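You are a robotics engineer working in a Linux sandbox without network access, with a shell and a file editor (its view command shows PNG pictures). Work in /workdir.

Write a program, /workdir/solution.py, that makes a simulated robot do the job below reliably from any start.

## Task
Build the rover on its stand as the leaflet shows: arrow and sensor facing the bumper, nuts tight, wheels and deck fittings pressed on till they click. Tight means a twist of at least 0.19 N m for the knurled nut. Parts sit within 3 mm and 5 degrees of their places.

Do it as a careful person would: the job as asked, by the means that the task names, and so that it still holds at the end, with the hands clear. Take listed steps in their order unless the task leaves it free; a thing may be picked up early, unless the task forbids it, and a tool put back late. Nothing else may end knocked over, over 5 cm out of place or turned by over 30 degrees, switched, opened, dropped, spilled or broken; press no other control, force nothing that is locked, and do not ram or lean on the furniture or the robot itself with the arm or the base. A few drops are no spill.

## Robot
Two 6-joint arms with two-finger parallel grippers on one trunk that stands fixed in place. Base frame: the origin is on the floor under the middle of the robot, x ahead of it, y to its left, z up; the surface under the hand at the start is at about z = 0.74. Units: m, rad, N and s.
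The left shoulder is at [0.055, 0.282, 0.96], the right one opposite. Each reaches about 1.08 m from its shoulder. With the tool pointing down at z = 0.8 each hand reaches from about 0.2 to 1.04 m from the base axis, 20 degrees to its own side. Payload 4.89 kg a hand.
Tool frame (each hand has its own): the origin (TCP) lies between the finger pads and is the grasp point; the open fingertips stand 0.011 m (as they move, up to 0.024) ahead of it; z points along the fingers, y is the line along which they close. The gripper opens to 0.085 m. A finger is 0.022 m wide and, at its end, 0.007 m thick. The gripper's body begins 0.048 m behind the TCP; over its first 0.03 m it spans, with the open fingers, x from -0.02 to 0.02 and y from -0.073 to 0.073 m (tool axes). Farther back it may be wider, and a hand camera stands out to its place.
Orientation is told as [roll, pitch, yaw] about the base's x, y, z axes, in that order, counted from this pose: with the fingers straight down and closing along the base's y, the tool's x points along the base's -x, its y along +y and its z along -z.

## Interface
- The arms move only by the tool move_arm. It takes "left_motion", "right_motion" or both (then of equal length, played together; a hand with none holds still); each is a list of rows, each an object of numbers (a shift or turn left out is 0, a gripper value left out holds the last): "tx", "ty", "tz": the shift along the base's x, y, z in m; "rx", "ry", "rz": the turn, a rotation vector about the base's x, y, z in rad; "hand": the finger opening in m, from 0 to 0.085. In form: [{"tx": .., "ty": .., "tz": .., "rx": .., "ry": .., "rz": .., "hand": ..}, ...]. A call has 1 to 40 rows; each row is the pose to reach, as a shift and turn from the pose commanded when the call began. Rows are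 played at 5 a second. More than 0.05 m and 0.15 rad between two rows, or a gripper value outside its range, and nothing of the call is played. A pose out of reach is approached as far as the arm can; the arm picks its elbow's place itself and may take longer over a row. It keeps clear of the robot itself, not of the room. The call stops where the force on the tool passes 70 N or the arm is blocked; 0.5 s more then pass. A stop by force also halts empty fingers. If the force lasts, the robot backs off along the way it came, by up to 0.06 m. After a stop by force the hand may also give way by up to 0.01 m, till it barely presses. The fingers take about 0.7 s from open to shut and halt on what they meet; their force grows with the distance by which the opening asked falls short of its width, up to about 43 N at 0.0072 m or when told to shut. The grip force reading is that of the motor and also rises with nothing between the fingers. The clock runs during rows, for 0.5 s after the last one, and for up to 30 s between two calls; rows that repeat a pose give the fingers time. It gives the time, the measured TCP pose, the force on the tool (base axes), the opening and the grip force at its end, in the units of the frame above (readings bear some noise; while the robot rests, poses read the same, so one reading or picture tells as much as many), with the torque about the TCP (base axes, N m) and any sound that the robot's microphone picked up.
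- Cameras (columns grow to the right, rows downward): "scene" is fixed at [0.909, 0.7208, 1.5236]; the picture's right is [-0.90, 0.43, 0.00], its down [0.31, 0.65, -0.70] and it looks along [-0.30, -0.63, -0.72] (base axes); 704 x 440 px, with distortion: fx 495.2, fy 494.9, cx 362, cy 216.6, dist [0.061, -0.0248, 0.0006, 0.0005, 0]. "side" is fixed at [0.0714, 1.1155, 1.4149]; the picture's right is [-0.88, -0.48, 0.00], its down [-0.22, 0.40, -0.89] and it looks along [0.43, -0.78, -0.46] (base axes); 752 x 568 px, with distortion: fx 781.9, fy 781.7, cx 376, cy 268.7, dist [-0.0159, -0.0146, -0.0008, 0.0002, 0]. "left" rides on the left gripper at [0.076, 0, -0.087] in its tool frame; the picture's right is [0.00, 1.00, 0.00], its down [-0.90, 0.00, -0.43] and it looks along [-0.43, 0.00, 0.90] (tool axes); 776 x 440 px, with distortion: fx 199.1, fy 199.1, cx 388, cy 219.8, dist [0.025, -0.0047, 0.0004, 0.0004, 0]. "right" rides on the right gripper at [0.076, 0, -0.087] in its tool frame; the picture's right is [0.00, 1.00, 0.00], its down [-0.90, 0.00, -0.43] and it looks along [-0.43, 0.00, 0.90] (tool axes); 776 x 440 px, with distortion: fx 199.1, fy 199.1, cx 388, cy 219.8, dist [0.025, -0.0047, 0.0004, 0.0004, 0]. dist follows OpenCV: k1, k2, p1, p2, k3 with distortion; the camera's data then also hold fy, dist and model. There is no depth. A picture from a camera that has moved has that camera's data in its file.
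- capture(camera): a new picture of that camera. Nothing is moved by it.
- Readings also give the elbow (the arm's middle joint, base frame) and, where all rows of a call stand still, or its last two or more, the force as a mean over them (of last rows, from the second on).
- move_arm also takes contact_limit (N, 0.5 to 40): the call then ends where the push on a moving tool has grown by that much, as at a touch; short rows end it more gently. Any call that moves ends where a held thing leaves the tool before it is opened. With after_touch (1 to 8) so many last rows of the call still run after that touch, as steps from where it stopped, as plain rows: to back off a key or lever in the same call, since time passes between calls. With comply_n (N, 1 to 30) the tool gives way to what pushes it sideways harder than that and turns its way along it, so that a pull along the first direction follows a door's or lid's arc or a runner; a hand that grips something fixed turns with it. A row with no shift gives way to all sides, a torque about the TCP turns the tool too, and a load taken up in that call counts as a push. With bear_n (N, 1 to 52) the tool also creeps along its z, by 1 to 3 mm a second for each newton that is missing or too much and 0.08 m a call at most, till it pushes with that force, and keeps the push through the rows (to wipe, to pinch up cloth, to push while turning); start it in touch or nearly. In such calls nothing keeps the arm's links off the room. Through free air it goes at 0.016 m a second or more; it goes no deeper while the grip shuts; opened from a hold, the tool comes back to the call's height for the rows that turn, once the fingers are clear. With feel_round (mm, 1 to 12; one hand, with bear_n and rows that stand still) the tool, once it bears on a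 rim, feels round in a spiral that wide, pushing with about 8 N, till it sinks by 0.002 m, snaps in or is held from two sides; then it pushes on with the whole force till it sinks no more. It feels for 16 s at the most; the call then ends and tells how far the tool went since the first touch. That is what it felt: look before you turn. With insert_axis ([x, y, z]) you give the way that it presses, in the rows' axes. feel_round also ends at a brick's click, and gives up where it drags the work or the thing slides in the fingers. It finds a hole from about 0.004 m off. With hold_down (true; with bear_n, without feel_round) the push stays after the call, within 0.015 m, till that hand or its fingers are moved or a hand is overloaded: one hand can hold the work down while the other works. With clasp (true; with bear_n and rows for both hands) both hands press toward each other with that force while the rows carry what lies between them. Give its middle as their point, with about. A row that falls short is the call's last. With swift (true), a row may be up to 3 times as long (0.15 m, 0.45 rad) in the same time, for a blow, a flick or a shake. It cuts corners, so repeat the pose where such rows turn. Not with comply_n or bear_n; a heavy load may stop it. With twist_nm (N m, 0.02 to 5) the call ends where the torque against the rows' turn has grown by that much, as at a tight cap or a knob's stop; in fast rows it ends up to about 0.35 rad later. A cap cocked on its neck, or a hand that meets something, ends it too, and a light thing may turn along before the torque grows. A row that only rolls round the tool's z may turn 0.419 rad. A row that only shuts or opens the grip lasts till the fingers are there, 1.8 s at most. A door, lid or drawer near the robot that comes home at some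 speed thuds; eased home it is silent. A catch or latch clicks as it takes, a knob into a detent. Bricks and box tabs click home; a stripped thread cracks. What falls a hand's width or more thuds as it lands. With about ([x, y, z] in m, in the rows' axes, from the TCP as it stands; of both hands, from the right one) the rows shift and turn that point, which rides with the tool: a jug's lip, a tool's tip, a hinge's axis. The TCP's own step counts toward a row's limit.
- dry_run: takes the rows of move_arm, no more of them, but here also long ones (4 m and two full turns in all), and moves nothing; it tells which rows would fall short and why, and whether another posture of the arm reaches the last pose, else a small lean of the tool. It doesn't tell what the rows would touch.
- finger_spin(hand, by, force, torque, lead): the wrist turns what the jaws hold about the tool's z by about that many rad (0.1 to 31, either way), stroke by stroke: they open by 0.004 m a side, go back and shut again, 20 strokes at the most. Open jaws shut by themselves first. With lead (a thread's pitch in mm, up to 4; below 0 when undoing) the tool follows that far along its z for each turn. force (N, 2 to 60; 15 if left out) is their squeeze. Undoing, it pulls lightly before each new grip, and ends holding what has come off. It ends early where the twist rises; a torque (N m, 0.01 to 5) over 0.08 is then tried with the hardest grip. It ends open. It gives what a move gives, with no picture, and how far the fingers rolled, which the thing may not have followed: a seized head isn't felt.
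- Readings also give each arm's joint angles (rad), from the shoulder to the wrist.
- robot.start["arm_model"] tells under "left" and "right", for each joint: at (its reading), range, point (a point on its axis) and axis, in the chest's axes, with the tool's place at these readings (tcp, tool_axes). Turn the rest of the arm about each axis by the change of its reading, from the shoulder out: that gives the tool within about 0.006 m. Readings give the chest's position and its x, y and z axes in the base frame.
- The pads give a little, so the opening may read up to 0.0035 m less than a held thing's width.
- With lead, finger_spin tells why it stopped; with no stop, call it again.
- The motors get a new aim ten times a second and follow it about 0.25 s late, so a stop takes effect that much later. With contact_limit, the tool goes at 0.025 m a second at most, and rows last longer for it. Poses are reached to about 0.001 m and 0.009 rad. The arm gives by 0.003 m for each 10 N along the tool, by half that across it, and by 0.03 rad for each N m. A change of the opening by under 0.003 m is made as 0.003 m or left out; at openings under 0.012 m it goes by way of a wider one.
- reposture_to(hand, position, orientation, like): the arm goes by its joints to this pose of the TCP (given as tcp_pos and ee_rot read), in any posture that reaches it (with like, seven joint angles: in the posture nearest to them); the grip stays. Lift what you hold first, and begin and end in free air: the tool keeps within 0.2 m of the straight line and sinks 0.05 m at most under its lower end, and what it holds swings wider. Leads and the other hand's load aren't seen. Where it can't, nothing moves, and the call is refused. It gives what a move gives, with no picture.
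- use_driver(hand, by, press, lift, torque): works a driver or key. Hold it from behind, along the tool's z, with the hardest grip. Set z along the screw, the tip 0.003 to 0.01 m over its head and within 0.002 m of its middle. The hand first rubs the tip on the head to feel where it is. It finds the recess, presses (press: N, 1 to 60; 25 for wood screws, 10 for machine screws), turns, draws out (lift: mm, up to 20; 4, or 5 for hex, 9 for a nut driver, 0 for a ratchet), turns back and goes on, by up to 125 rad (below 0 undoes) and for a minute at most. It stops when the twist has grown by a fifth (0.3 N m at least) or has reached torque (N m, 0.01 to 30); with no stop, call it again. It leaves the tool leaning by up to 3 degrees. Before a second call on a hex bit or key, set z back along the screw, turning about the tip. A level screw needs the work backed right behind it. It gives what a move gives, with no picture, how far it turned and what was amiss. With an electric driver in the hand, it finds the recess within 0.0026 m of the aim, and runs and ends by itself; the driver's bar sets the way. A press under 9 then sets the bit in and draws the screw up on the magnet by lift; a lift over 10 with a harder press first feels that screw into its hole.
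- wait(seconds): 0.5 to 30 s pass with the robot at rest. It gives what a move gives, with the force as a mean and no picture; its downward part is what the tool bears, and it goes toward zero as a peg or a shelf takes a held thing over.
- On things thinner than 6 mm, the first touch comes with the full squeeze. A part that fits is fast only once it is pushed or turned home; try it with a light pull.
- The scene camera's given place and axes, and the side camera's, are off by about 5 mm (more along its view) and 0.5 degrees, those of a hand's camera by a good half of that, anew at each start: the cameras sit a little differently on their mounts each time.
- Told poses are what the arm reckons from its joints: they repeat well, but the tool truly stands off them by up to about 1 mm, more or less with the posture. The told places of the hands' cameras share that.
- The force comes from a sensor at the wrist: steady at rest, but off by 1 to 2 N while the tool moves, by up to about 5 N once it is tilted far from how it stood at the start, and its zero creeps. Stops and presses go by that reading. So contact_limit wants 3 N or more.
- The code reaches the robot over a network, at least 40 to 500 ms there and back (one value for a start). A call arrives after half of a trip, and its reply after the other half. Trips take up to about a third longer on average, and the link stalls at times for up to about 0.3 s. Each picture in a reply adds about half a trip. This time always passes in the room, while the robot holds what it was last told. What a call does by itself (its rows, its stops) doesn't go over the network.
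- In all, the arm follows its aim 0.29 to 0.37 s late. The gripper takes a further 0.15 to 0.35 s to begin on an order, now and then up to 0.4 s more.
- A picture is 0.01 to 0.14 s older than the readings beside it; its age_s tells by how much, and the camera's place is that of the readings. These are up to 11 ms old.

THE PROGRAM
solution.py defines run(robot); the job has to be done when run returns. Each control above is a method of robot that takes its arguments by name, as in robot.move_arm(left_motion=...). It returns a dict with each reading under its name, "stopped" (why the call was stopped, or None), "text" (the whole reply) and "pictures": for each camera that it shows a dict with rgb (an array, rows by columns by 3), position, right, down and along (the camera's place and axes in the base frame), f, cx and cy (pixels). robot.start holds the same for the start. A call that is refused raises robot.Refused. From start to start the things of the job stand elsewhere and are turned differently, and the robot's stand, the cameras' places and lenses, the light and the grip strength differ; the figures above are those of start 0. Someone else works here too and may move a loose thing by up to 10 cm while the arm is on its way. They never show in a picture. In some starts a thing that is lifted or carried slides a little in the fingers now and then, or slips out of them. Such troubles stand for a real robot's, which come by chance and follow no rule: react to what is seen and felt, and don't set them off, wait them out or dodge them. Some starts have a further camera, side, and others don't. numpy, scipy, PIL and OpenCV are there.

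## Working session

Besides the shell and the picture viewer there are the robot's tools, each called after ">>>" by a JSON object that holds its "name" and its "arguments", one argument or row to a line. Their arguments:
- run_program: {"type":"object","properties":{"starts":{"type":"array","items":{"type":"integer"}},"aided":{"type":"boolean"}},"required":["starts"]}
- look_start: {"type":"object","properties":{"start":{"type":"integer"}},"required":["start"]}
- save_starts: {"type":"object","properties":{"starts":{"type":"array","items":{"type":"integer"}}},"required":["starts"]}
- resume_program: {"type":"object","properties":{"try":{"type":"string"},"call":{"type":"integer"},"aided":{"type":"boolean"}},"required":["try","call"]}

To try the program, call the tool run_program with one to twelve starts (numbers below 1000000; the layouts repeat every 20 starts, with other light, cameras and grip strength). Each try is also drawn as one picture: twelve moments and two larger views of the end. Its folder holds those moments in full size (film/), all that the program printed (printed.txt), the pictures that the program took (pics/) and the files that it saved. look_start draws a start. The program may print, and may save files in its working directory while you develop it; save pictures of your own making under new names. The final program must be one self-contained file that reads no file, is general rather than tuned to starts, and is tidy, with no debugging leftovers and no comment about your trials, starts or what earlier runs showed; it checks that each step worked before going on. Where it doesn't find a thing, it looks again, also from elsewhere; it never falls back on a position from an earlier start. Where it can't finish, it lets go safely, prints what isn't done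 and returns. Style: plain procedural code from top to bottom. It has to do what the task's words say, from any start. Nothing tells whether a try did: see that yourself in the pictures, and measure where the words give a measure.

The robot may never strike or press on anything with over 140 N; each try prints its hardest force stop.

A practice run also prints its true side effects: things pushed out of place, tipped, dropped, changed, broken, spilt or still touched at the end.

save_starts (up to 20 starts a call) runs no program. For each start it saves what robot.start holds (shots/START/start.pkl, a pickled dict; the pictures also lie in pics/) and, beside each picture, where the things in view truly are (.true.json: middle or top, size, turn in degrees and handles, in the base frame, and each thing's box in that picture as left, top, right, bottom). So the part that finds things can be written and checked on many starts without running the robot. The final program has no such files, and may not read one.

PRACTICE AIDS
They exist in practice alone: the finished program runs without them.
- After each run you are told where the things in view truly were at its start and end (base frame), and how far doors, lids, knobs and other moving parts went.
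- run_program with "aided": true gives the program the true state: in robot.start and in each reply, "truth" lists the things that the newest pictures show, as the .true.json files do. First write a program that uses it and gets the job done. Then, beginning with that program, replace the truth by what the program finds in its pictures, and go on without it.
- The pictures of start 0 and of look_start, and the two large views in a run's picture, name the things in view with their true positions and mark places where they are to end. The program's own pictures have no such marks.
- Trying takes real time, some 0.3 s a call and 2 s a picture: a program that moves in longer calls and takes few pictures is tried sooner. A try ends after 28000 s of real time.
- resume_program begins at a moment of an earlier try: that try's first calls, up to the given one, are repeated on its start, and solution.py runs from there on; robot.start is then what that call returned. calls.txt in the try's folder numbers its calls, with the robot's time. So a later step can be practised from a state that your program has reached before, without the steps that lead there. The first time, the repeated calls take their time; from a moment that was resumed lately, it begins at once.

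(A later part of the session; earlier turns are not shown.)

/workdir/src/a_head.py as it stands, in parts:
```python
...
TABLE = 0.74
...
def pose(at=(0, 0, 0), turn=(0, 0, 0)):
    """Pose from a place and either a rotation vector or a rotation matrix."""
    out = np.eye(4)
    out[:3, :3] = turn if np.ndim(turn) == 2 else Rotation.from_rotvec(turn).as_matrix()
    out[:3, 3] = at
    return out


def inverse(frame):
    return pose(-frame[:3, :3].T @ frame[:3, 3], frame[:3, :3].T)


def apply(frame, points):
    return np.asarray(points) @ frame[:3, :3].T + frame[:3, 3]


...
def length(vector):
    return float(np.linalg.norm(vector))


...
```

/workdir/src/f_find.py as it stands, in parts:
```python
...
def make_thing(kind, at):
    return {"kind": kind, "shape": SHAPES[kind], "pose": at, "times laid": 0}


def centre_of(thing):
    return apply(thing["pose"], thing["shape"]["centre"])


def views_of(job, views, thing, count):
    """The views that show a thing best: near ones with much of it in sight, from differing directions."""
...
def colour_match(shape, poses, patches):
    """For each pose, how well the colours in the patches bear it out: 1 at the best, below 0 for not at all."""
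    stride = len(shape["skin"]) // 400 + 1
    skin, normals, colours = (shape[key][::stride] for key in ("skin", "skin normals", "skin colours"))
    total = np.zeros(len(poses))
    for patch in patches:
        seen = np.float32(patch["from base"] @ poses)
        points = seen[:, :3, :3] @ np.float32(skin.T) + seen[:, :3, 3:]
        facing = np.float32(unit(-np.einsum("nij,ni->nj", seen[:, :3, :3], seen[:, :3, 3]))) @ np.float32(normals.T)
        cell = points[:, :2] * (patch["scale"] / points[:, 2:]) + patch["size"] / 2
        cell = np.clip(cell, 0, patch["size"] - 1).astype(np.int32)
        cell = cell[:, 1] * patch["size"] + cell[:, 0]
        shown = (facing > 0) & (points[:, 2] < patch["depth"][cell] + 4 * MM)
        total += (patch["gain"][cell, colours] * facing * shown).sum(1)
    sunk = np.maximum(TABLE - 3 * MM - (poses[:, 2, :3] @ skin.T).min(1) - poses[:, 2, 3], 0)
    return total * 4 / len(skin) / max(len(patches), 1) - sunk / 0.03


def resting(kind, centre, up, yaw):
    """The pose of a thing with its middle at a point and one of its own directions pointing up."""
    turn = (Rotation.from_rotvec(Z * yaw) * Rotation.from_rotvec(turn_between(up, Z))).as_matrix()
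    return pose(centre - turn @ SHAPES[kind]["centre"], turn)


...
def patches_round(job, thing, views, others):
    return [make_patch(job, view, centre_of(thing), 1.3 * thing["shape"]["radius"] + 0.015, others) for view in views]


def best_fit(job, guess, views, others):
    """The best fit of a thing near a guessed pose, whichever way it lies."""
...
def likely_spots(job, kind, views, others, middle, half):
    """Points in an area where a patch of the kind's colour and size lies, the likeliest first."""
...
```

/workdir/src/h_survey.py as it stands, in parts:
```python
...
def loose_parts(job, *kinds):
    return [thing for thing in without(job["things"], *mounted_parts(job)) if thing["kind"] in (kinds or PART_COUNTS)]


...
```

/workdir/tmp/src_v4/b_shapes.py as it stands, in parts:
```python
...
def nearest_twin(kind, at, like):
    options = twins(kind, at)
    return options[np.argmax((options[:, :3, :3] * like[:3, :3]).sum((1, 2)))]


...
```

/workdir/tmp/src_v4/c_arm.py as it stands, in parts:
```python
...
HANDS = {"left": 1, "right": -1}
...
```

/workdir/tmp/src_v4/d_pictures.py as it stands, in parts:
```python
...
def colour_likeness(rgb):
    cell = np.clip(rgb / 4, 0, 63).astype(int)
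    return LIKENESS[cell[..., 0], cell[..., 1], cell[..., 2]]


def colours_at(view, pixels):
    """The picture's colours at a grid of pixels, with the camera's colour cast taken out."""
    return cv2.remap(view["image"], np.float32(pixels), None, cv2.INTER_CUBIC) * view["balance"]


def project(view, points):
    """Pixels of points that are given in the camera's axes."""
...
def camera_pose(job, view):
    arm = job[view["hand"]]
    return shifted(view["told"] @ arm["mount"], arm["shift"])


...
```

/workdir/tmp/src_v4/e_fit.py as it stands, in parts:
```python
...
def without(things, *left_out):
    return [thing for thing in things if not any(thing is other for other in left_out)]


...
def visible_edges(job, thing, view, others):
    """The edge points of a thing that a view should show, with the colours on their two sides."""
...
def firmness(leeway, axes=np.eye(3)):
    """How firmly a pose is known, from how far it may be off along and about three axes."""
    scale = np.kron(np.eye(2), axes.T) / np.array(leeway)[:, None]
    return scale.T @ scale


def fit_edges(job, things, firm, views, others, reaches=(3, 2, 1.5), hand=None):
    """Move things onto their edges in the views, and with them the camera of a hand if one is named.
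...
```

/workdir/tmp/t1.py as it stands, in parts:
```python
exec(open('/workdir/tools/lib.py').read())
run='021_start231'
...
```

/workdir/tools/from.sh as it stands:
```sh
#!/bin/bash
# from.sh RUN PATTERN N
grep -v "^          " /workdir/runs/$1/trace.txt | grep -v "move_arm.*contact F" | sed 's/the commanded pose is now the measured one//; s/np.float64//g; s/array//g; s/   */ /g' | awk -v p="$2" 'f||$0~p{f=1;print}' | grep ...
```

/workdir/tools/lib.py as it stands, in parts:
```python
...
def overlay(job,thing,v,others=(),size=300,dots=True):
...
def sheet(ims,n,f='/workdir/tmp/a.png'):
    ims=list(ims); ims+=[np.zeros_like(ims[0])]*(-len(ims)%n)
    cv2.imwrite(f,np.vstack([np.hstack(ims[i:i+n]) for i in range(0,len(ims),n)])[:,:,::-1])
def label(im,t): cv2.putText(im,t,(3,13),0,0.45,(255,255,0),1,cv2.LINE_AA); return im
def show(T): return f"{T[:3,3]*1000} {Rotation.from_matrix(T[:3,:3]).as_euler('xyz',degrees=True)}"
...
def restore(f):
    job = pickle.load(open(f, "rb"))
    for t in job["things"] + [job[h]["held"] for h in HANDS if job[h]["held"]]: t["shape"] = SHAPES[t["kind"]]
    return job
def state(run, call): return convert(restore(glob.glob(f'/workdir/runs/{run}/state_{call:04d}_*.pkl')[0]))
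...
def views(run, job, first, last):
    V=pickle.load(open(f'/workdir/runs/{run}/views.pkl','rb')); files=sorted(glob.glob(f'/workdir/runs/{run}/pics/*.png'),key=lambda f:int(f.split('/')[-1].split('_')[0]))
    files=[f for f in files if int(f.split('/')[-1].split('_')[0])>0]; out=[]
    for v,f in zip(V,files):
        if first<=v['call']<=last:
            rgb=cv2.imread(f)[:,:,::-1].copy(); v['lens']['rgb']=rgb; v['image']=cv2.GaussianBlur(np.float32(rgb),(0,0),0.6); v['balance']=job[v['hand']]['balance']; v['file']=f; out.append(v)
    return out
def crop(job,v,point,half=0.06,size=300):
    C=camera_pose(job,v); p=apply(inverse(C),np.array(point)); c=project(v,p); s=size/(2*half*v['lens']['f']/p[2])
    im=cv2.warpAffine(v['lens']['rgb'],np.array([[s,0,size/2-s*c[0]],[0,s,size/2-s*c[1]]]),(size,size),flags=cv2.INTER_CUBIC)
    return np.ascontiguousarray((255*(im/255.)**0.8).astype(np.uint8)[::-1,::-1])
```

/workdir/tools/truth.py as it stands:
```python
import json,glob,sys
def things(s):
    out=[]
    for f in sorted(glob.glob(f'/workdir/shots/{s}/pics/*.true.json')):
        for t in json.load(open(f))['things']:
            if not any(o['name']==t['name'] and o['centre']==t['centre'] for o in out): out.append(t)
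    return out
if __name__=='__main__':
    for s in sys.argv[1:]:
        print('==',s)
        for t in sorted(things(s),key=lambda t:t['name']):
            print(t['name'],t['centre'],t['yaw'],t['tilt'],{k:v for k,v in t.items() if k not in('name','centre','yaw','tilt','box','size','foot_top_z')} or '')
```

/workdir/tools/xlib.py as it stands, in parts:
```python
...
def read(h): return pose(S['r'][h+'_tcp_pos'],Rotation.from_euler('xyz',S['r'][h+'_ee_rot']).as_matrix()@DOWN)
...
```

View /workdir/tmp/a.png

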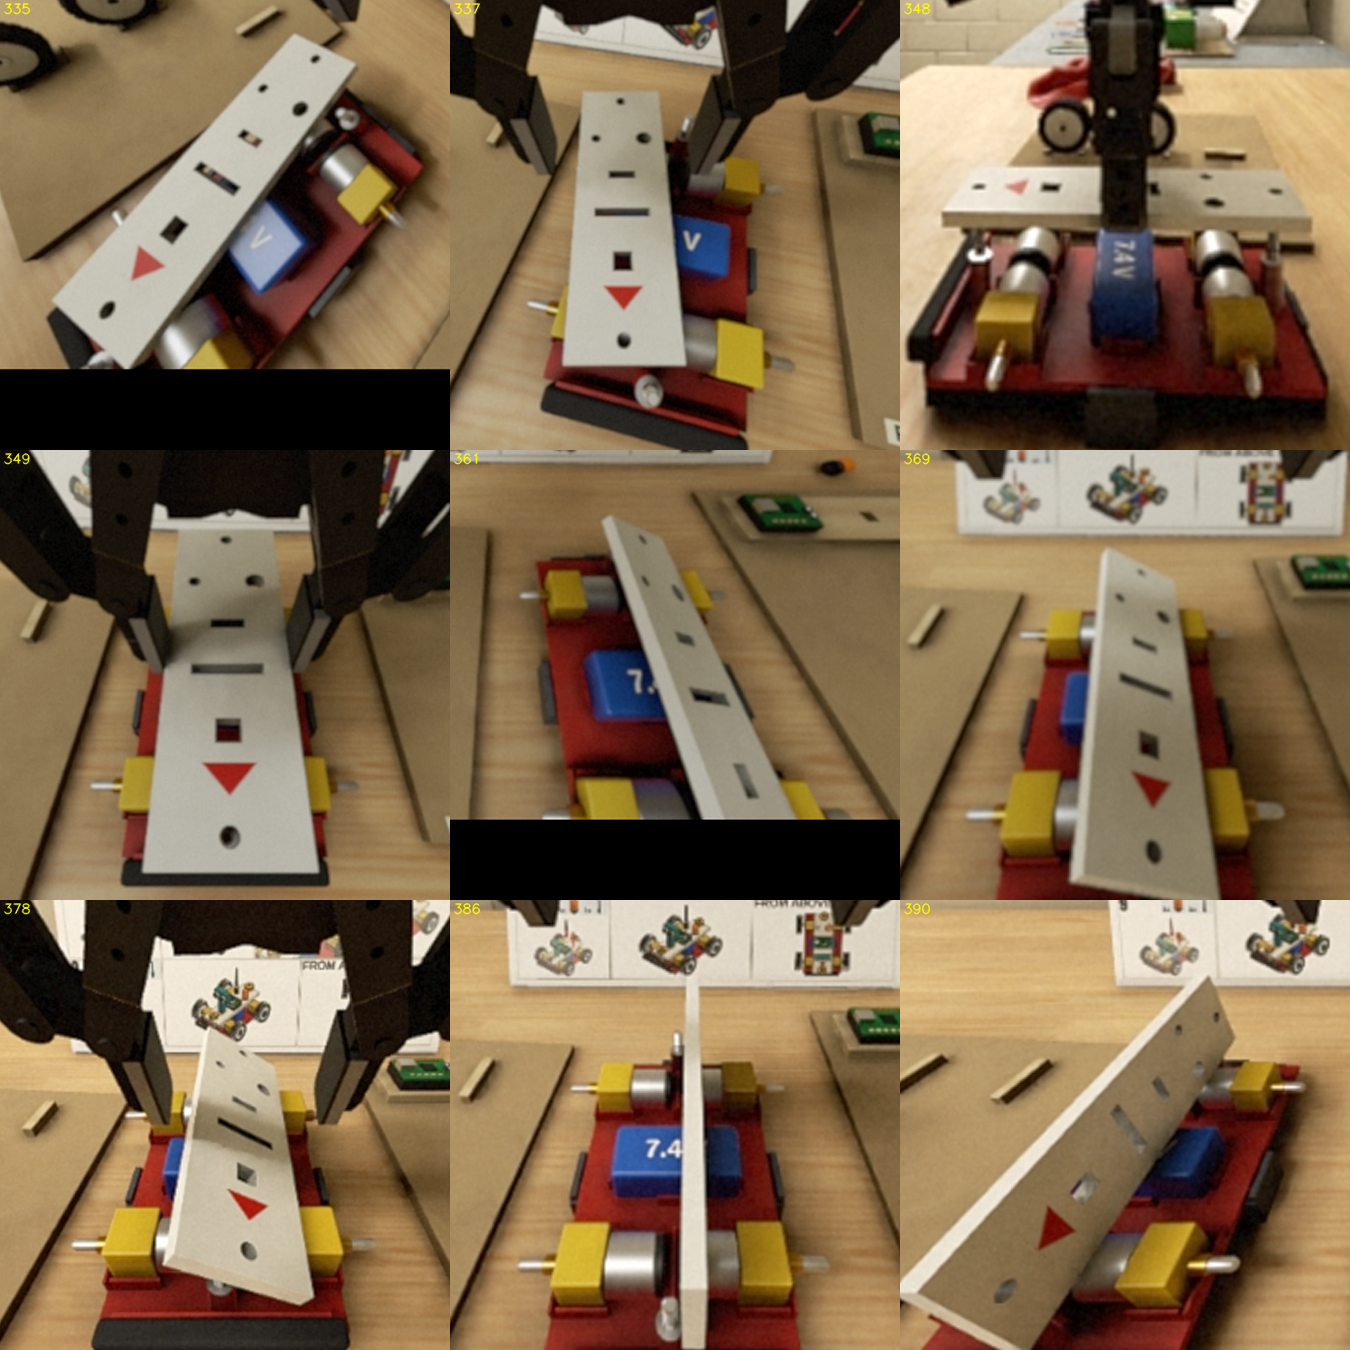

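```bash
cd /workdir && export OMP_NUM_THREADS=1 OPENBLAS_NUM_THREADS=1; cat > tmp/t2.py <<'E'
exec(open('/workdir/tools/lib.py').read())
run='021_start208'
job=state(run,300)
V={v['call']:v for v in views(run,job,290,330)}
print(list(V))
nut=min(loose_parts(job,'nut'),key=lambda t:length(centre_of(t)-(0.697,-0.343,0.75)))
ims=[]
for c in (294,296,298,300,312,326):
    if c in V:
        v=V[c]; P=patches_round(job,nut,[v],without(job['things'],nut)); m=colour_match(nut['shape'],nut['pose'][None],P)[0]
        pts=apply(nut['pose'],nut['shape']['skin']); cam=camera_pose(job,v); ok=(nut['shape']['skin normals']@nut['pose'][:3,:3].T*(cam[:3,3]-pts)).sum(1)>0
        col=colours_at(v,project(v,apply(inverse(cam),pts[ok]))[None])[0]; L=colour_likeness(col); print(c,m,np.percentile(col,(10,50,90),axis=0).round().tolist(),np.bincount(L.argmax(1),minlength=12))
        ims+=[label(overlay(job,nut,v,size=300),f"{c} {m:.2f}"),crop(job,v,centre_of(nut),0.04,300)]
sheet(ims,4)
E
python3 tmp/t2.py; W=160 X="==|plan|refit nut True|pick False" tools/from.sh 021_start208 "lift False" 30
```

```text
[291, 294, 296, 298, 300, 302, 304, 307, 312, 316, 318, 321, 326, 329]
294 0.9359640518420844 [[69.0, 39.0, 4.0], [88.0, 50.0, 10.0], [162.0, 122.0, 40.0]] [  1   0   0   0   0   0  15 181   0   0   0   0]
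296 0.545235958196185 [[69.0, 37.0, 4.0], [94.0, 60.0, 19.0], [166.0, 127.0, 70.0]] [ 37   0   0   0   0   0  20 140   0   0   0   0]
298 0.7007135691376507 [[44.0, 20.0, 0.0], [73.0, 40.0, 6.0], [138.0, 96.0, 28.0]] [  8   0   0   0   0   0  32 157   0   0   0   0]
300 -0.2706516285233086 [[28.0, 25.0, 11.0], [48.0, 40.0, 22.0], [112.0, 71.0, 34.0]] [16 69 35  1  5  0  3 60  0  0  0  0]
312 -0.5907738777586651 [[21.0, 19.0, 14.0], [36.0, 31.0, 24.0], [50.0, 43.0, 34.0]] [ 12 127  41   3   3   0   0   3   0   0   0   0]
326 -0.4166491358413309 [[24.0, 21.0, 13.0], [41.0, 37.0, 25.0], [101.0, 66.0, 34.0]] [14 92 36  8  3  0  1 35  0  0  0  0]
[416|796] lift False
[425|822] seems gone nut
[437|850] seems gone nut
[449|880] seems gone nut
[461|907] seems gone nut
[473|934] seems gone nut
[484|960] seems gone nut
[496|990] seems gone nut
[508|1019] seems gone nut
[520|1047] seems gone nut
[533|1079] seems gone nut
[543|1101] seems gone nut
[555|1127] seems gone nut
[567|1155] seems gone nut
[579|1183] seems gone nut
[591|1213] seems gone nut
[603|1241] seems gone nut
```

View /workdir/tmp/a.png

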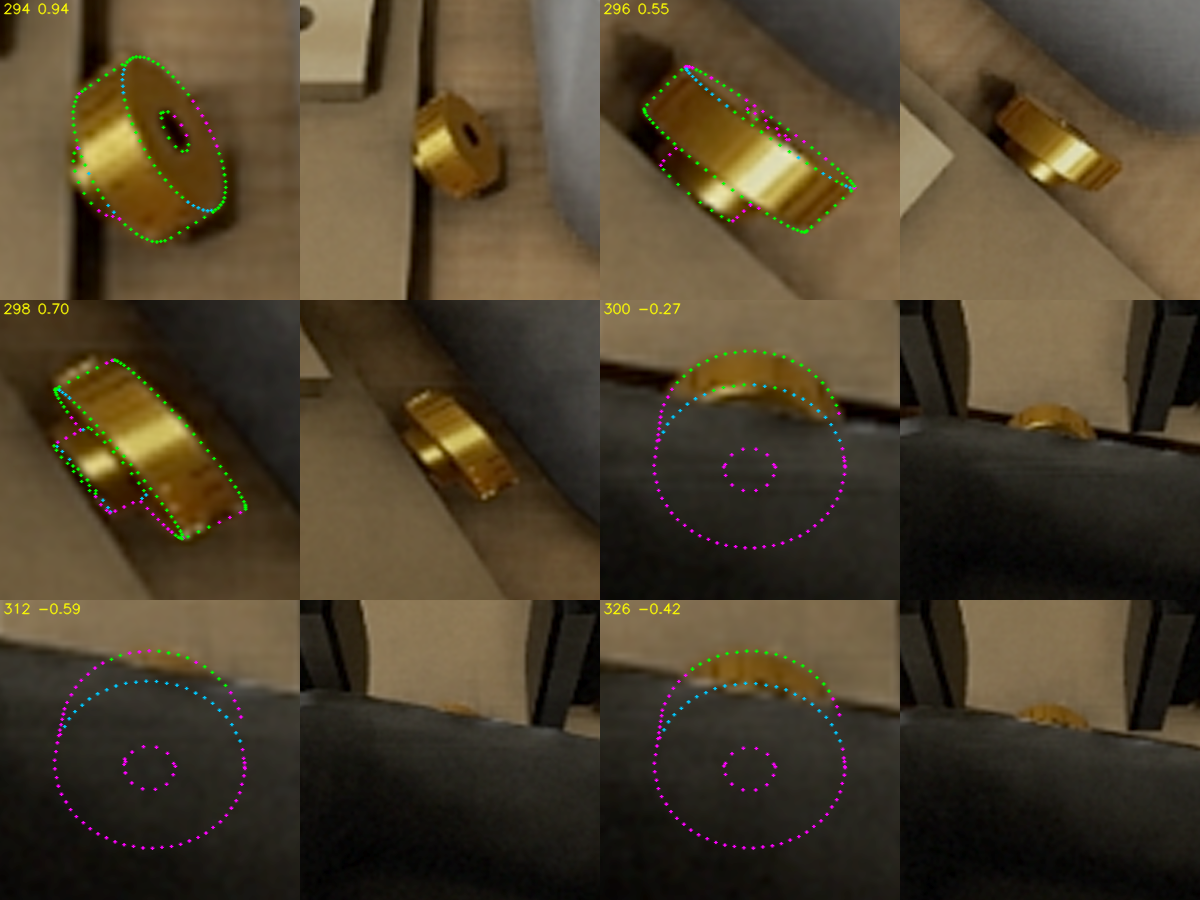

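```bash
cd /workdir && export OMP_NUM_THREADS=1 OPENBLAS_NUM_THREADS=1; cat > tmp/t3.py <<'E'
exec(open('/workdir/tools/lib.py').read())
import os
for d in sorted(glob.glob('/workdir/runs/02[01]_*')):
    run=os.path.basename(d); f=sorted(glob.glob(d+'/state_*'))[0]; job=restore(f)
    b=[t for t in job['things'] if t['kind']=='bin']; print(run,b and (round(b[0]['match'],2),show(inverse(job['chassis']['pose'])@b[0]['pose'])))
run='021_start208'
job=state(run,300); b=[t for t in job['things'] if t['kind']=='bin'][0]
V=views(run,job,0,330); ims=[]
for v in V:
    if v['call'] in (294,296,298,300) or any(v is w for w in views_of(job,[u for u in V if u['call']<60],b,4)):
        im=(255*(v['lens']['rgb']/255.)**0.7).astype(np.uint8); e=visible_edges(job,b,v,[]); u=project(v,apply(inverse(camera_pose(job,v))@b['pose'],b['shape']['edge points'][e['chosen']]))
        for p in u: cv2.circle(im,(int(p[0]),int(p[1])),1,(0,255,0),-1)
        ims.append(label(np.ascontiguousarray(im[::-1,::-1]),str(v['call'])))
sheet(ims,2)
E
python3 tmp/t3.py
```

```text
020_start200 (np.float64(0.58), '[ 239.02 -588.21  -26.17] [  -0.07    0.09 -179.92]')
020_start201 (np.float64(0.62), '[ 235.24 -588.75  -24.83] [ -0.03   0.14 178.83]')
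020_start202 (np.float64(0.67), '[ 234.95 -590.08  -25.98] [ -0.01   0.08 179.57]')
020_start205 (np.float64(0.6), '[ 229.84 -594.84  -25.5 ] [   0.05    0.18 -179.04]')
020_start206 (np.float64(0.58), '[ 243.69 -591.87  -23.95] [  0.14   0.09 179.08]')
020_start207 (np.float64(0.56), '[ 234.83 -589.19  -24.3 ] [   0.      0.05 -179.84]')
020_start209 (np.float64(0.59), '[ 236.96 -588.75  -26.31] [   0.02    0.19 -178.43]')
020_start210 (np.float64(0.58), '[ 233.84 -591.09  -25.83] [  0.06   0.06 179.84]')
020_start211 (np.float64(0.59), '[ 233.45 -588.64  -27.1 ] [  -0.03    0.27 -178.84]')
020_start213 (np.float64(0.58), '[ 232.55 -594.    -25.23] [   0.02    0.09 -176.73]')
020_start218 (np.float64(0.68), '[ 228.22 -589.18  -30.87] [   0.04    0.   -179.75]')
020_start219 (np.float64(0.59), '[ 238.77 -592.19  -25.14] [  0.06   0.17 178.75]')
021_start203 (np.float64(0.55), '[ 229.33 -593.84  -29.09] [   0.01   -0.1  -179.8 ]')
021_start204 (np.float64(0.63), '[ 230.6  -590.41  -26.34] [  0.09   0.12 179.88]')
021_start208 (np.float64(0.61), '[ 237.5  -589.57  -25.92] [   0.11    0.16 -178.53]')
021_start212 (np.float64(0.66), '[ 235.57 -589.23  -29.35] [ -0.07   0.04 179.74]')
021_start214 (np.float64(0.59), '[ 234.44 -589.62  -25.92] [   0.      0.12 -178.37]')
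021_start215 (np.float64(0.59), '[ 235.2  -598.6   -26.44] [   0.04    0.11 -178.52]')
021_start216 (np.float64(0.59), '[ 231.16 -596.37  -25.89] [   0.08    0.06 -179.13]')
021_start217 (np.float64(0.62), '[ 233.63 -586.7   -24.46] [ -0.02   0.23 178.57]')
021_start225 (np.float64(0.61), '[ 228.34 -594.95  -26.08] [  0.04   0.09 179.91]')
021_start229 (np.float64(0.6), '[ 229.01 -585.19  -26.54] [ 0.27 -0.19 -0.3 ]')
021_start231 (np.float64(0.59), '[ 235.5  -597.96  -25.83] [   0.03    0.3  -179.52]')
021_start233 (np.float64(0.65), '[ 232.77 -599.95  -26.88] [   0.07    0.   -179.33]')
```

View /workdir/tmp/a.png

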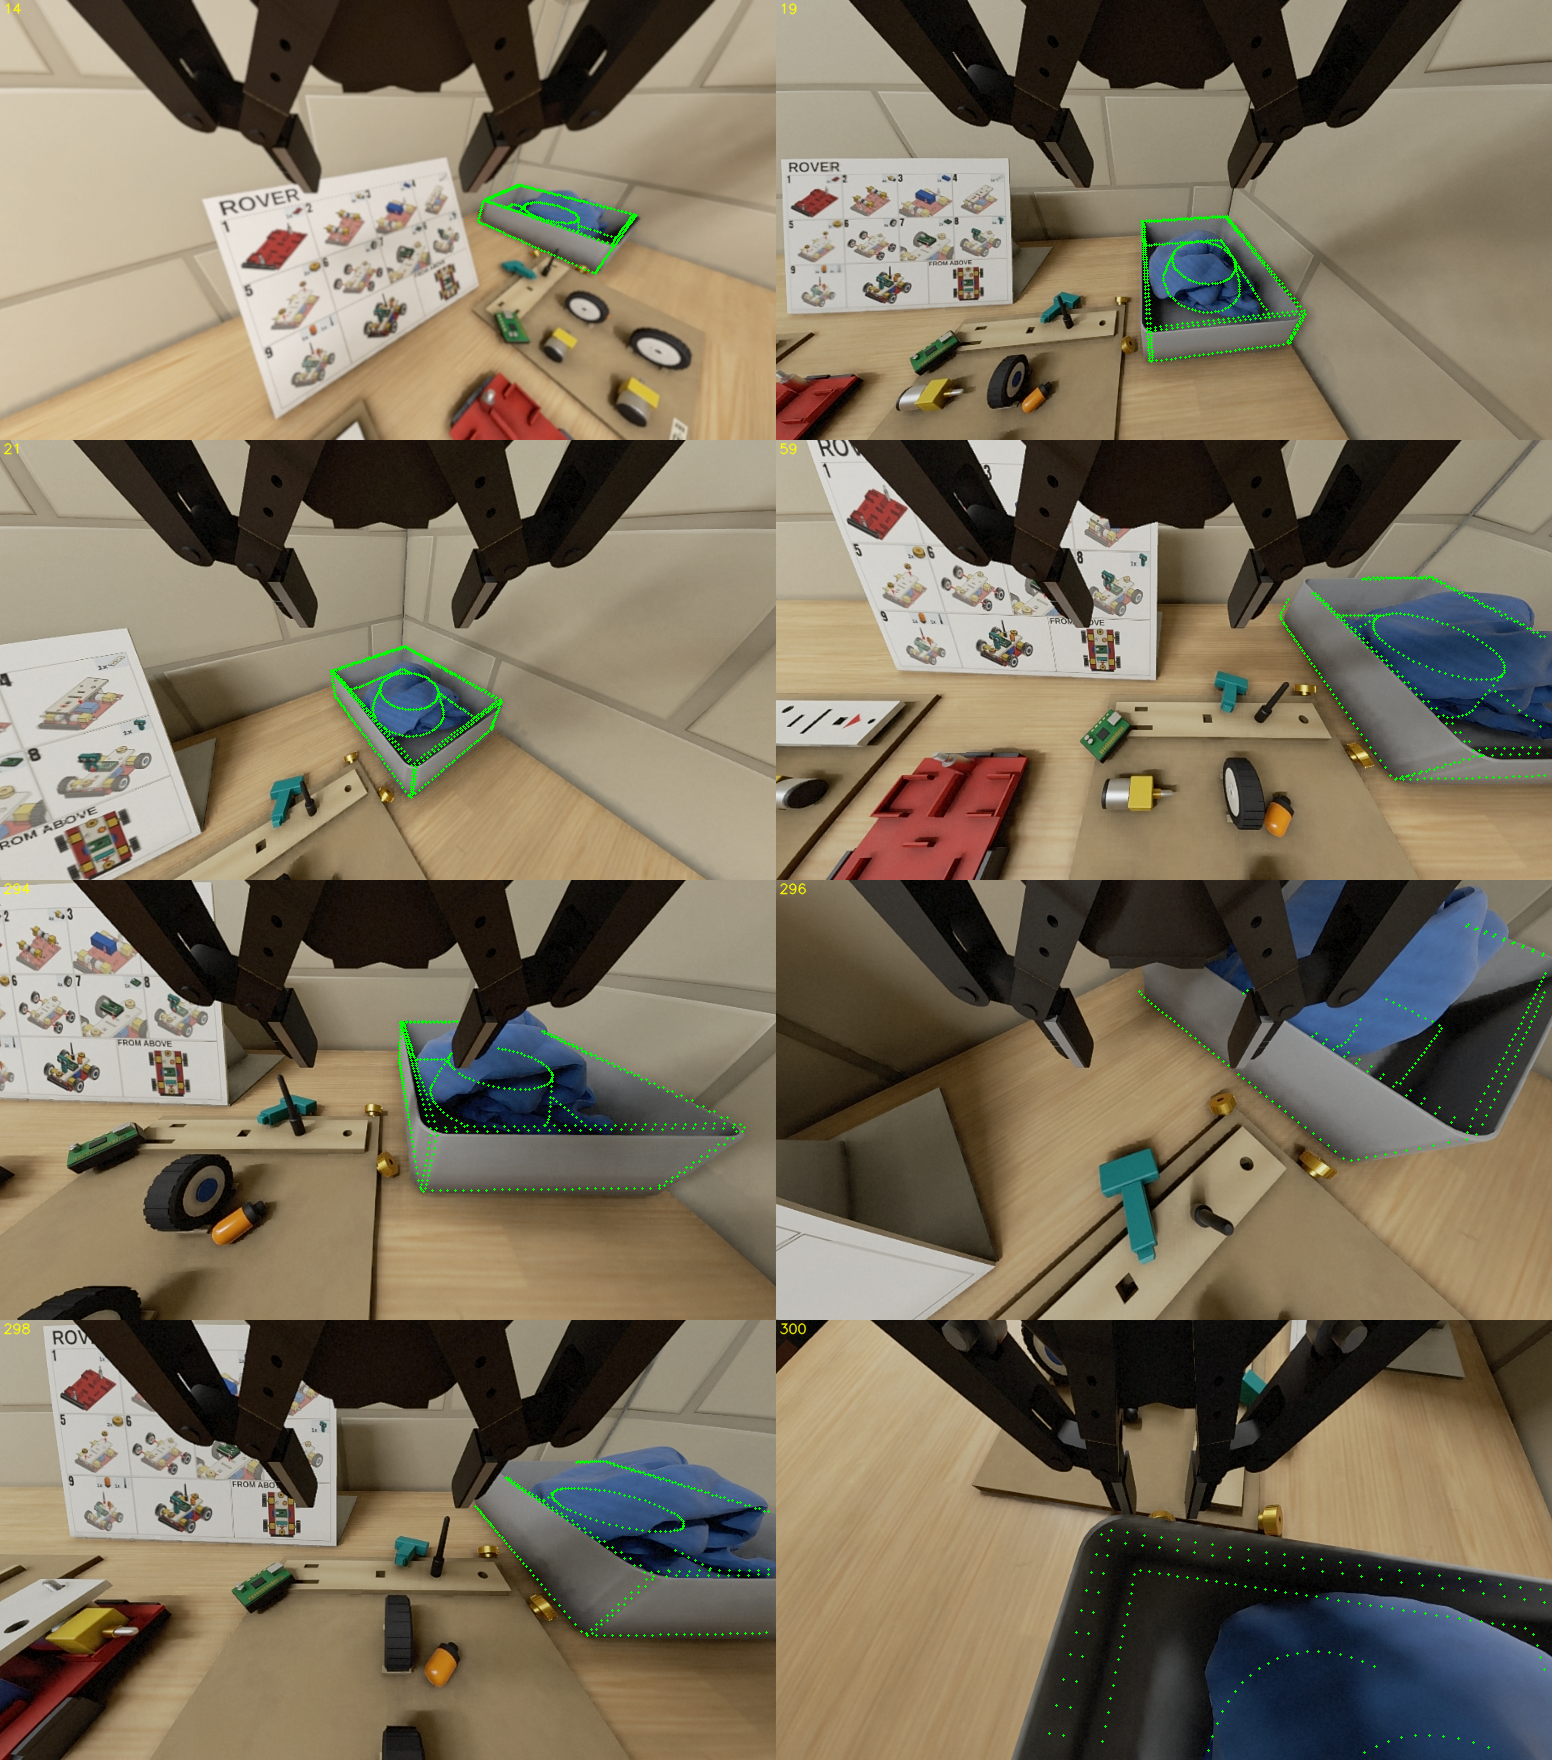

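```bash
cd /workdir && export OMP_NUM_THREADS=1 OPENBLAS_NUM_THREADS=1; cat > tmp/t4.py <<'E'
exec(open('/workdir/tools/lib.py').read())
import os
R=[]
for d in sorted(glob.glob('/workdir/runs/021_*')):
    run=os.path.basename(d); f=sorted(glob.glob(d+'/state_*'))[0]; job=restore(f); c=int(os.path.basename(f).split('_')[1])
    b=[t for t in job['things'] if t['kind']=='bin'][0]; V=views(run,job,0,c); T=inverse(job['chassis']['pose'])
    b['pose']=nearest_twin('battery',b['pose'],pose(turn=Z*np.pi)); o=without(job['things'],b,*[t for t in job['things'] if t['kind']=='walls'])
    vs=views_of(job,V,b,6); a=dict(b)
    out=fit_edges(job,[a],[firmness([0.01,0.01,0.001,0.002,0.002,0.05])],vs,o,(6,5,3,2))
    print(run,[v['call'] for v in vs],show(T@b['pose']),'->',out,show(T@a['pose']), show(job['chassis']['pose']))
    R.append([(T@x['pose'])[:3,3]*1000 for x in (b,a)])
    del V
print(np.mean(R,0),np.std(R,0))
E
python3 tmp/t4.py
```

```text
021_start203 [61, 19, 59, 21, 14, 53] [ 229.33 -593.84  -29.09] [   0.01   -0.1  -179.8 ] -> [0.27] [ 230.42 -587.76  -27.02] [ -0.06  -0.16 179.84] [701.31  39.21 766.22] [-0.03 -0.04 -0.08]
021_start204 [61, 19, 59, 21, 10, 14] [ 230.6  -590.41  -26.34] [  0.09   0.12 179.88] -> [0.3] [ 230.14 -586.92  -25.08] [  0.01   0.09 179.7 ] [649.85  -9.59 765.15] [0.04 0.2  0.02]
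021_start208 [61, 19, 59, 21, 14, 10] [ 237.5  -589.57  -25.92] [   0.11    0.16 -178.53] -> [0.3] [ 230.89 -586.75  -24.45] [  0.07   0.21 179.82] [599.52  90.65 765.5 ] [0.08 0.19 0.07]
021_start212 [61, 19, 59, 21, 14, 10] [ 235.57 -589.23  -29.35] [ -0.07   0.04 179.74] -> [0.29] [ 230.98 -587.41  -26.63] [ -0.01   0.06 179.75] [650.25  40.26 765.02] [-0.09  0.15 -0.01]
021_start214 [61, 19, 59, 21, 14, 53] [ 234.44 -589.62  -25.92] [   0.      0.12 -178.37] -> [0.3] [ 230.41 -586.86  -24.93] [ -0.02   0.11 179.86] [649.96 140.4  765.57] [0.01 0.11 0.02]
021_start215 [61, 19, 59, 21, 14, 53] [ 235.2  -598.6   -26.44] [   0.04    0.11 -178.52] -> [0.27] [ 230.44 -589.49  -26.  ] [   0.01    0.12 -179.11] [700.16  89.92 765.5 ] [-0.04  0.12 -0.04]
021_start216 [61, 19, 59, 21, 14, 51] [ 231.16 -596.37  -25.89] [   0.08    0.06 -179.13] -> [0.34] [ 230.46 -586.83  -25.19] [ -0.    -0.02 179.97] [700.21  39.76 765.48] [ 0.02  0.06 -0.06]
021_start217 [61, 19, 59, 21, 14, 10] [ 233.63 -586.7   -24.46] [ -0.02   0.23 178.57] -> [0.33] [ 231.04 -586.33  -25.14] [  0.03   0.25 179.71] [599.62 -10.55 764.98] [-0.01  0.26 -0.07]
021_start225 [61, 19, 59, 21, 14, 53] [ 228.34 -594.95  -26.08] [  0.04   0.09 179.91] -> [0.31] [ 230.24 -587.36  -24.59] [  0.02   0.04 179.81] [701.04  40.21 766.11] [ 0.04  0.1  -0.  ]
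021_start229 [61, 19, 59, 21, 14, 26] [ 229.01 -585.19  -26.54] [ -0.27   0.19 179.7 ] -> [0.3] [ 230.   -587.1   -26.57] [ -0.31   0.1  179.79] [749.84 -59.34 764.18] [-0.18  0.26  0.05]
021_start231 [61, 19, 59, 21, 14, 26] [ 235.5  -597.96  -25.83] [   0.03    0.3  -179.52] -> [0.27] [ 230.63 -588.07  -24.72] [  -0.08    0.23 -179.52] [699.45  39.25 764.68] [-0.04  0.29 -0.03]
021_start233 [64, 22, 62, 24, 16, 56] [ 232.77 -599.95  -26.88] [   0.07    0.   -179.33] -> [0.3] [ 230.27 -588.36  -25.25] [   0.06    0.02 -179.59] [750.37  89.91 765.63] [0.   0.01 0.01]
[[ 232.75 -592.7   -26.56]
 [ 230.49 -587.44  -25.47]] [[2.89 4.69 1.32]
 [0.32 0.83 0.83]]
```

```bash
cd /workdir && export OMP_NUM_THREADS=1 OPENBLAS_NUM_THREADS=1; cat > tmp/t4.py <<'E'
exec(open('/workdir/tools/lib.py').read())
import os
R={}
for d in sorted(glob.glob('/workdir/runs/021_*')):
    run=os.path.basename(d); f=sorted(glob.glob(d+'/state_*'))[0]; job=restore(f); c=int(os.path.basename(f).split('_')[1])
    V=views(run,job,0,c); T=inverse(job['chassis']['pose']); job['steps']=[]
    for b in loose_parts(job,'bin','leaflet'):
        if b['kind']=='bin': b['pose']=nearest_twin('battery',b['pose'],pose(turn=Z*np.pi))
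        a=dict(b); vs=views_of(job,V,b,6)
        out=fit_edges(job,[a],[firmness([0.01,0.01,0.001,0.002,0.002,0.05])],vs,[],(6,5,3,2))
        R.setdefault(b['kind'],[]).append([np.r_[(T@x['pose'])[:3,3]*1000,np.degrees(np.arctan(x['pose'][1,0]/x['pose'][0,0]))] for x in (b,a)])
    del V
for k in R: print(k,np.mean(R[k],0),np.std(R[k],0),sep='\n')
print(np.array(R['leaflet']).reshape(-1,8))
E
python3 tmp/t4.py
```

```text
leaflet
[[248.81  -2.02 -23.91  -2.19]
 [245.71  -4.14 -20.4   -1.29]]
[[67.88 68.52  1.48  6.99]
 [67.06 70.12  2.66  6.43]]
bin
[[ 232.75 -592.7   -26.56    0.37]
 [ 230.5  -587.44  -25.46   -0.  ]]
[[2.89 4.69 1.32 0.88]
 [0.32 0.84 0.84 0.35]]
[[ 227.46   81.33  -26.51    2.84  223.27   78.91  -26.89    3.8 ]
 [ 462.62 -198.77  -23.36  -14.48  457.07 -209.69  -23.47   -9.95]
 [ 219.61   17.54  -22.83   -4.22  217.74   16.27  -19.34   -2.5 ]
 [ 297.75   48.21  -24.25  -19.14  294.39   48.79  -23.72  -18.92]
 [ 229.7   -42.05  -26.1     1.87  221.68  -43.67  -19.14    2.73]
 [ 214.51   35.52  -23.53    2.84  214.72   30.01  -19.33    2.4 ]
 [ 215.48  -12.58  -23.62   -1.52  214.2   -17.39  -19.67   -0.71]
 [ 222.4     7.16  -24.15    4.54  217.38    9.51  -19.84    3.83]
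 [ 225.39   56.42  -25.64   -0.02  219.47   49.85  -18.89    1.41]
 [ 224.39   15.37  -21.17   -0.72  225.05   13.37  -18.08    0.6 ]
 [ 229.29  -31.16  -22.95   -0.74  226.37  -22.24  -17.66   -0.82]
 [ 217.09   -1.22  -22.8     2.44  217.2    -3.41  -18.82    2.67]]
```

```bash
cd /workdir && export OMP_NUM_THREADS=1 OPENBLAS_NUM_THREADS=1; cat > tmp/t5.py <<'E'
exec(open('/workdir/tools/lib.py').read())
import os
ims=[]
for run in ('021_start204','021_start233'):
    d='/workdir/runs/'+run; f=sorted(glob.glob(d+'/state_*'))[0]; job=restore(f); c=int(os.path.basename(f).split('_')[1])
    V=views(run,job,0,c); job['steps']=[]; b=loose_parts(job,'leaflet')[0]; print(b['match'],show(b['pose']))
    nominal=make_thing('leaflet',pose(job['chassis']['pose'][:3,3]*(1,1,0)+(0.222,0,TABLE)))
    for v in views_of(job,[v for v in V if v['call']<25],nominal,4):
        im=(255*(v['lens']['rgb']/255.)**0.9).astype(np.uint8)
        for t,col in ((b,(255,0,255)),(nominal,(0,255,0))):
            u=project(v,apply(inverse(camera_pose(job,v))@t['pose'],t['shape']['edge points']))
            for p in u: cv2.circle(im,(int(np.clip(p[0],-9,999)),int(np.clip(p[1],-9,999))),1,col,-1)
        ims.append(label(np.ascontiguousarray(im[::-1,::-1]),str(v['call'])))
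sheet(ims,2)
E
python3 tmp/t5.py
```

```text
0.6382979388404868 [1112.44 -208.2   740.07] [  0.    -0.   -14.48]
1.0655663153902606 [967.45  88.72 742.81] [ 0.01 -0.03  2.44]
```

View /workdir/tmp/a.png

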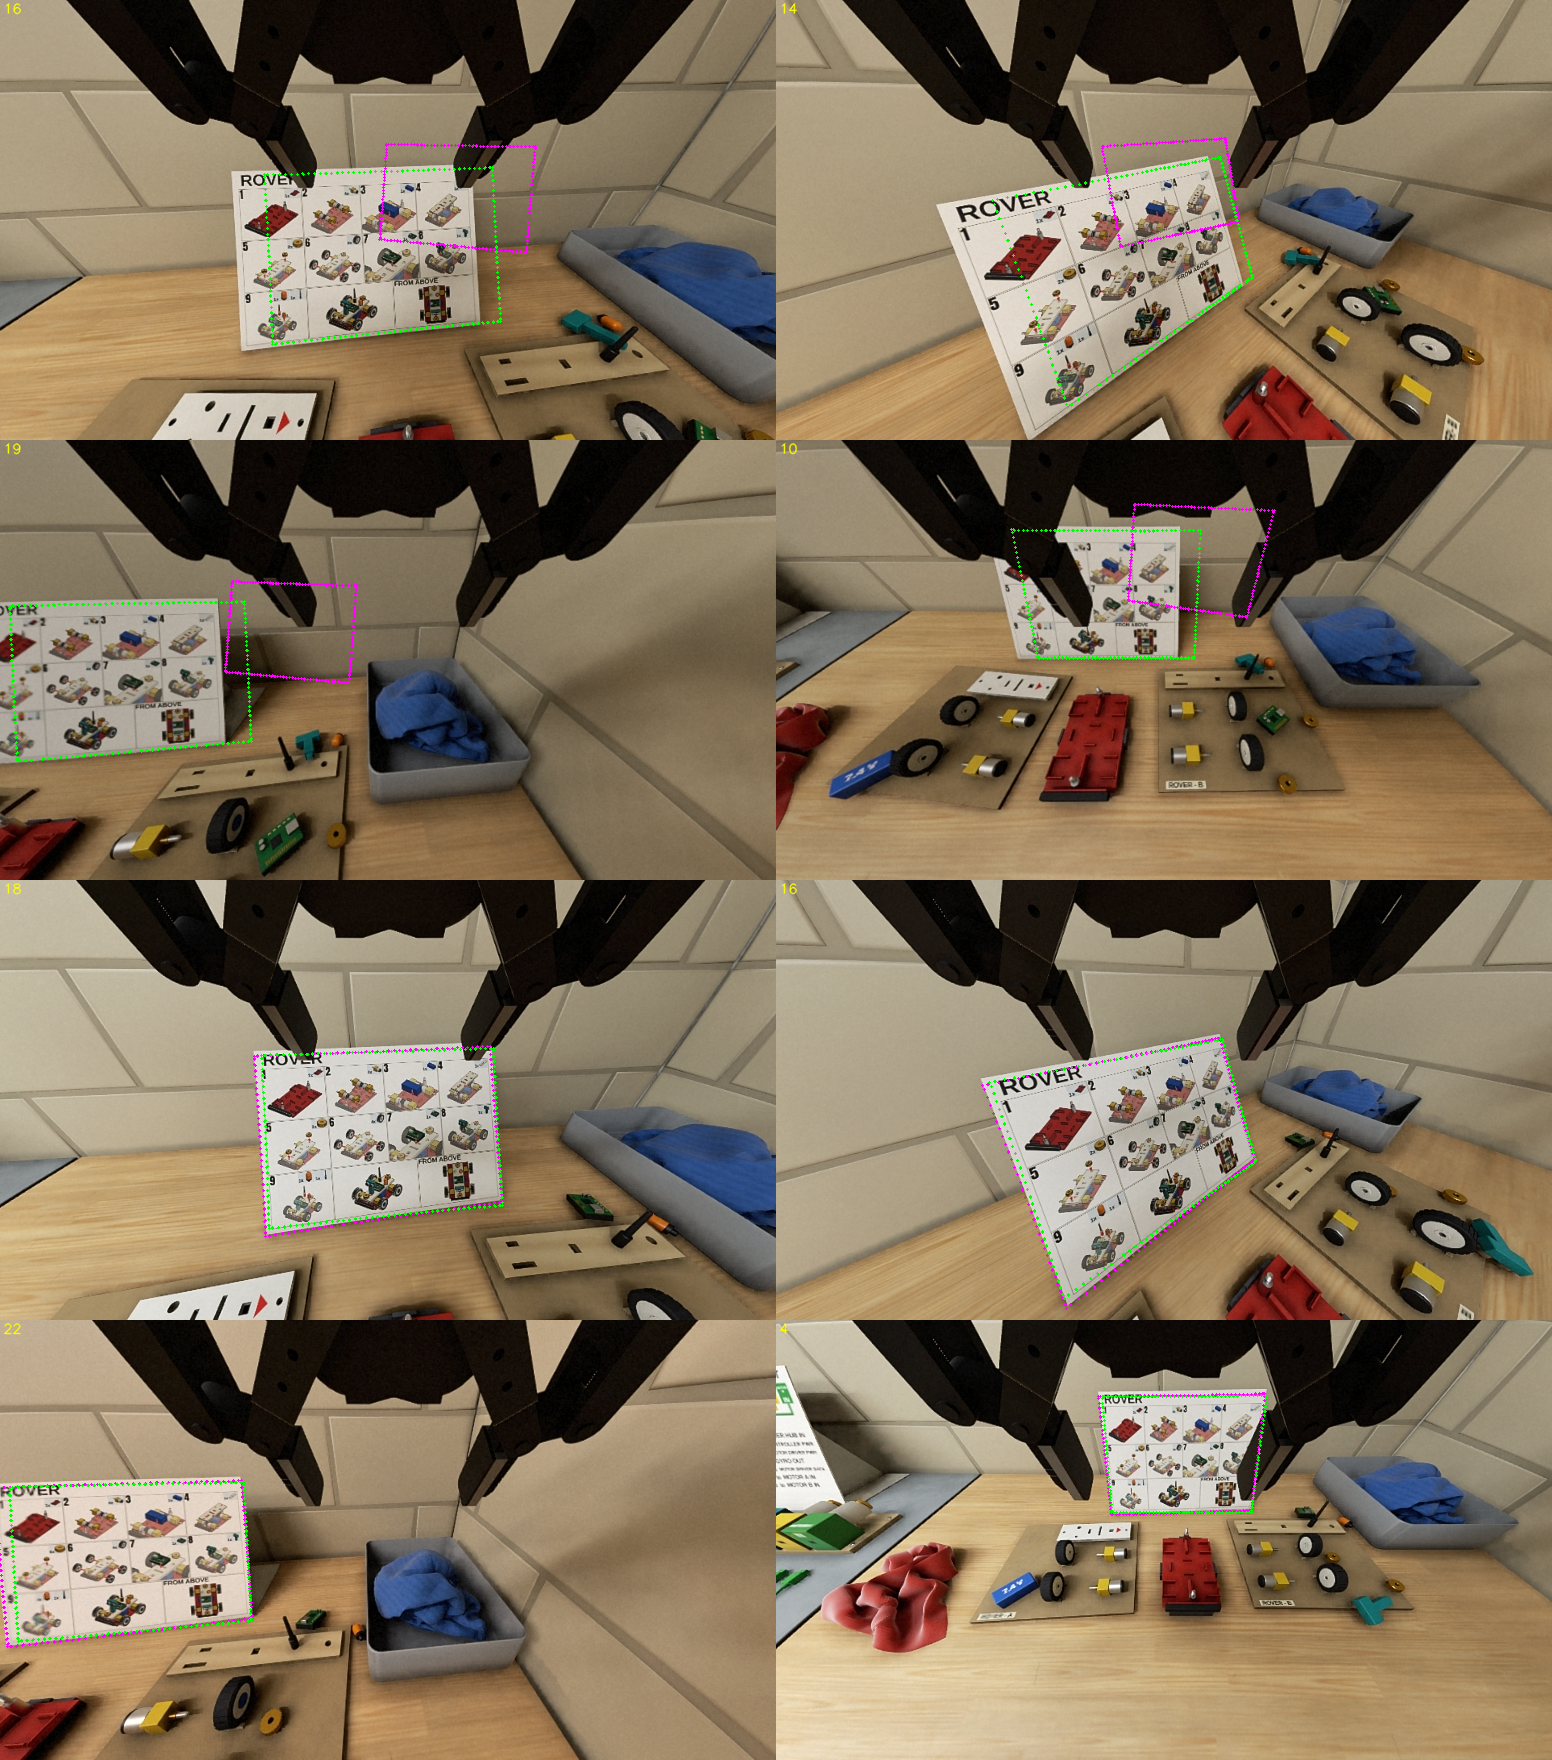

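```bash
cd /workdir && export OMP_NUM_THREADS=1 OPENBLAS_NUM_THREADS=1; cat > tmp/t6.py <<'E'
exec(open('/workdir/tools/lib.py').read())
import os
for d in sorted(glob.glob('/workdir/runs/'+sys.argv[1])):
    run=os.path.basename(d); f=sorted(glob.glob(d+'/state_*'))[0]; job=restore(f); job['steps']=[]
    b=loose_parts(job,'leaflet'); T=inverse(job['chassis']['pose'])
    def s(t): return f"{t['match']:.2f} {(T@t['pose'])[:2,3].round(3)*1000} {np.degrees(np.arctan(t['pose'][1,0]/t['pose'][0,0])):.0f}"
    V=views(run,job,0,19); V=V[:8]
    for h in HANDS: job[h]['mount']=np.eye(4)
    mid=centre_of(job['chassis'])+(0.3,0,0); out=[]
    sp=likely_spots(job,'leaflet',V,[job['chassis']],mid,(0.15,0.25))
    for p in sp[:4]:
        fit=best_fit(job,make_thing('leaflet',resting('leaflet',p,Z,0)),V,[job['chassis']]); out.append(f"{apply(T,p)[:2].round(2)}>"+s(fit))
    print(run[4:],b and s(b[0]),'|',' | '.join(out),flush=True)
E
(python3 tmp/t6.py "020_*" > tmp/o1.txt &  python3 tmp/t6.py "021_*" > tmp/o2.txt; wait); cat tmp/o1.txt tmp/o2.txt | sed 's/  */ /g'
```

```text
start200 1.23 [225. -31.] 2 | [0.28 0.08]>1.18 [225. -31.] 2 | [ 0.32 -0.16]>1.23 [225. -31.] 2
start201 1.00 [215. 1.] 1 | [0.29 0.1 ]>1.09 [214. -0.] 2 | [ 0.34 -0.17]>0.62 [319. -50.] -3
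start202 0.78 [224. -19.] 1 | [0.29 0.09]>1.00 [218. 17.] 1 | [ 0.34 -0.16]>1.04 [220. 13.] 0
start205 0.73 [236. 34.] 2 | [ 0.32 -0.1 ]>0.82 [229. 46.] -2 | [0.31 0.1 ]>0.86 [225. 46.] 1
start206 0.80 [213. 2.] 2 | [0.28 0.11]>0.63 [288. 16.] -2 | [ 0.29 -0.13]>0.91 [203. 1.] -1
start207 0.74 [430. 168.] -1 | [0.43 0.25]>0.72 [428. 135.] -2 | [0.28 0.08]>0.91 [213. -43.] 1 | [ 0.32 -0.25]>0.57 [ 352. -121.] -11
start209 1.00 [230. 17.] -1 | [0.31 0.11]>0.96 [229. 10.] 1 | [ 0.32 -0.13]>0.62 [375. -12.] -27
start210 0.63 [262. 61.] 12 | [0.28 0.25]>0.57 [223. 95.] -2 | [ 0.37 -0.25]>0.50 [ 346. -119.] -0 | [ 0.31 -0.1 ]>0.62 [325. -0.] -0
start211 0.97 [225. -20.] -1 | [0.29 0.08]>1.26 [223. -26.] -1 | [ 0.32 -0.16]>1.23 [224. -26.] -1
start213 0.61 [307. -6.] -18 | [0.31 0.1 ]>1.01 [217. -3.] 1 | [ 0.34 -0.17]>0.61 [373. -96.] -10
start218 0.66 [343. -29.] -10 | [ 0.29 -0.11]>0.64 [345. -25.] -16 | [0.29 0.11]>1.18 [203. 24.] -2
start219 1.09 [229. 7.] 1 | [0.31 0.12]>1.07 [229. 10.] 1 | [ 0.34 -0.15]>0.61 [387. -42.] -13
start203 0.66 [227. 81.] 3 | [ 0.31 -0.07]>0.61 [229. 71.] 3 | [0.29 0.13]>0.87 [206. 99.] -2
start204 0.64 [ 463. -199.] -14 | [0.29 0.2 ]>0.57 [294. 60.] 8 | [ 0.32 -0.12]>0.66 [234. 42.] -3 | [ 0.38 -0.25]>0.56 [ 432. -140.] -20
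start208 0.93 [220. 18.] -4 | [0.29 0.12]>0.65 [331. 28.] 2 | [ 0.31 -0.13]>0.83 [222. 11.] -3
start212 0.59 [298. 48.] -19 | [0.31 0.24]>0.71 [237. 67.] -2 | [ 0.37 -0.24]>0.56 [ 450. -105.] -22
start214 0.93 [230. -42.] 2 | [0.28 0.08]>0.98 [226. -46.] 2 | [0.4 0.24]>0.54 [442. 143.] -0 | [ 0.34 -0.25]>0.51 [ 371. -146.] -8
start215 0.96 [215. 36.] 3 | [0.29 0.14]>0.70 [228. 37.] 0 | [ 0.32 -0.11]>0.99 [222. 23.] 3
start216 1.01 [215. -13.] -2 | [0.29 0.11]>1.01 [216. -13.] -2 | [ 0.33 -0.19]>0.67 [229. -52.] 2
start217 0.99 [222. 7.] 5 | [0.28 0.11]>0.99 [222. 7.] 5 | [ 0.32 -0.14]>0.58 [342. -56.] 1
start225 0.92 [225. 56.] -0 | [ 0.38 -0.25]>0.59 [388. -98.] -12 | [0.31 0.16]>1.01 [222. 51.] 1
start229 1.04 [224. 15.] -1 | [0.31 0.12]>0.97 [228. 9.] -1 | [ 0.32 -0.13]>0.89 [230. 10.] -1
start231 1.06 [229. -31.] -1 | [0.31 0.08]>1.06 [230. -31.] -1 | [ 0.31 -0.14]>1.03 [229. -31.] -1
start233 1.07 [217. -1.] 2 | [0.31 0.11]>1.06 [217. -1.] 2 | [ 0.34 -0.18]>0.61 [376. -79.] -11
```

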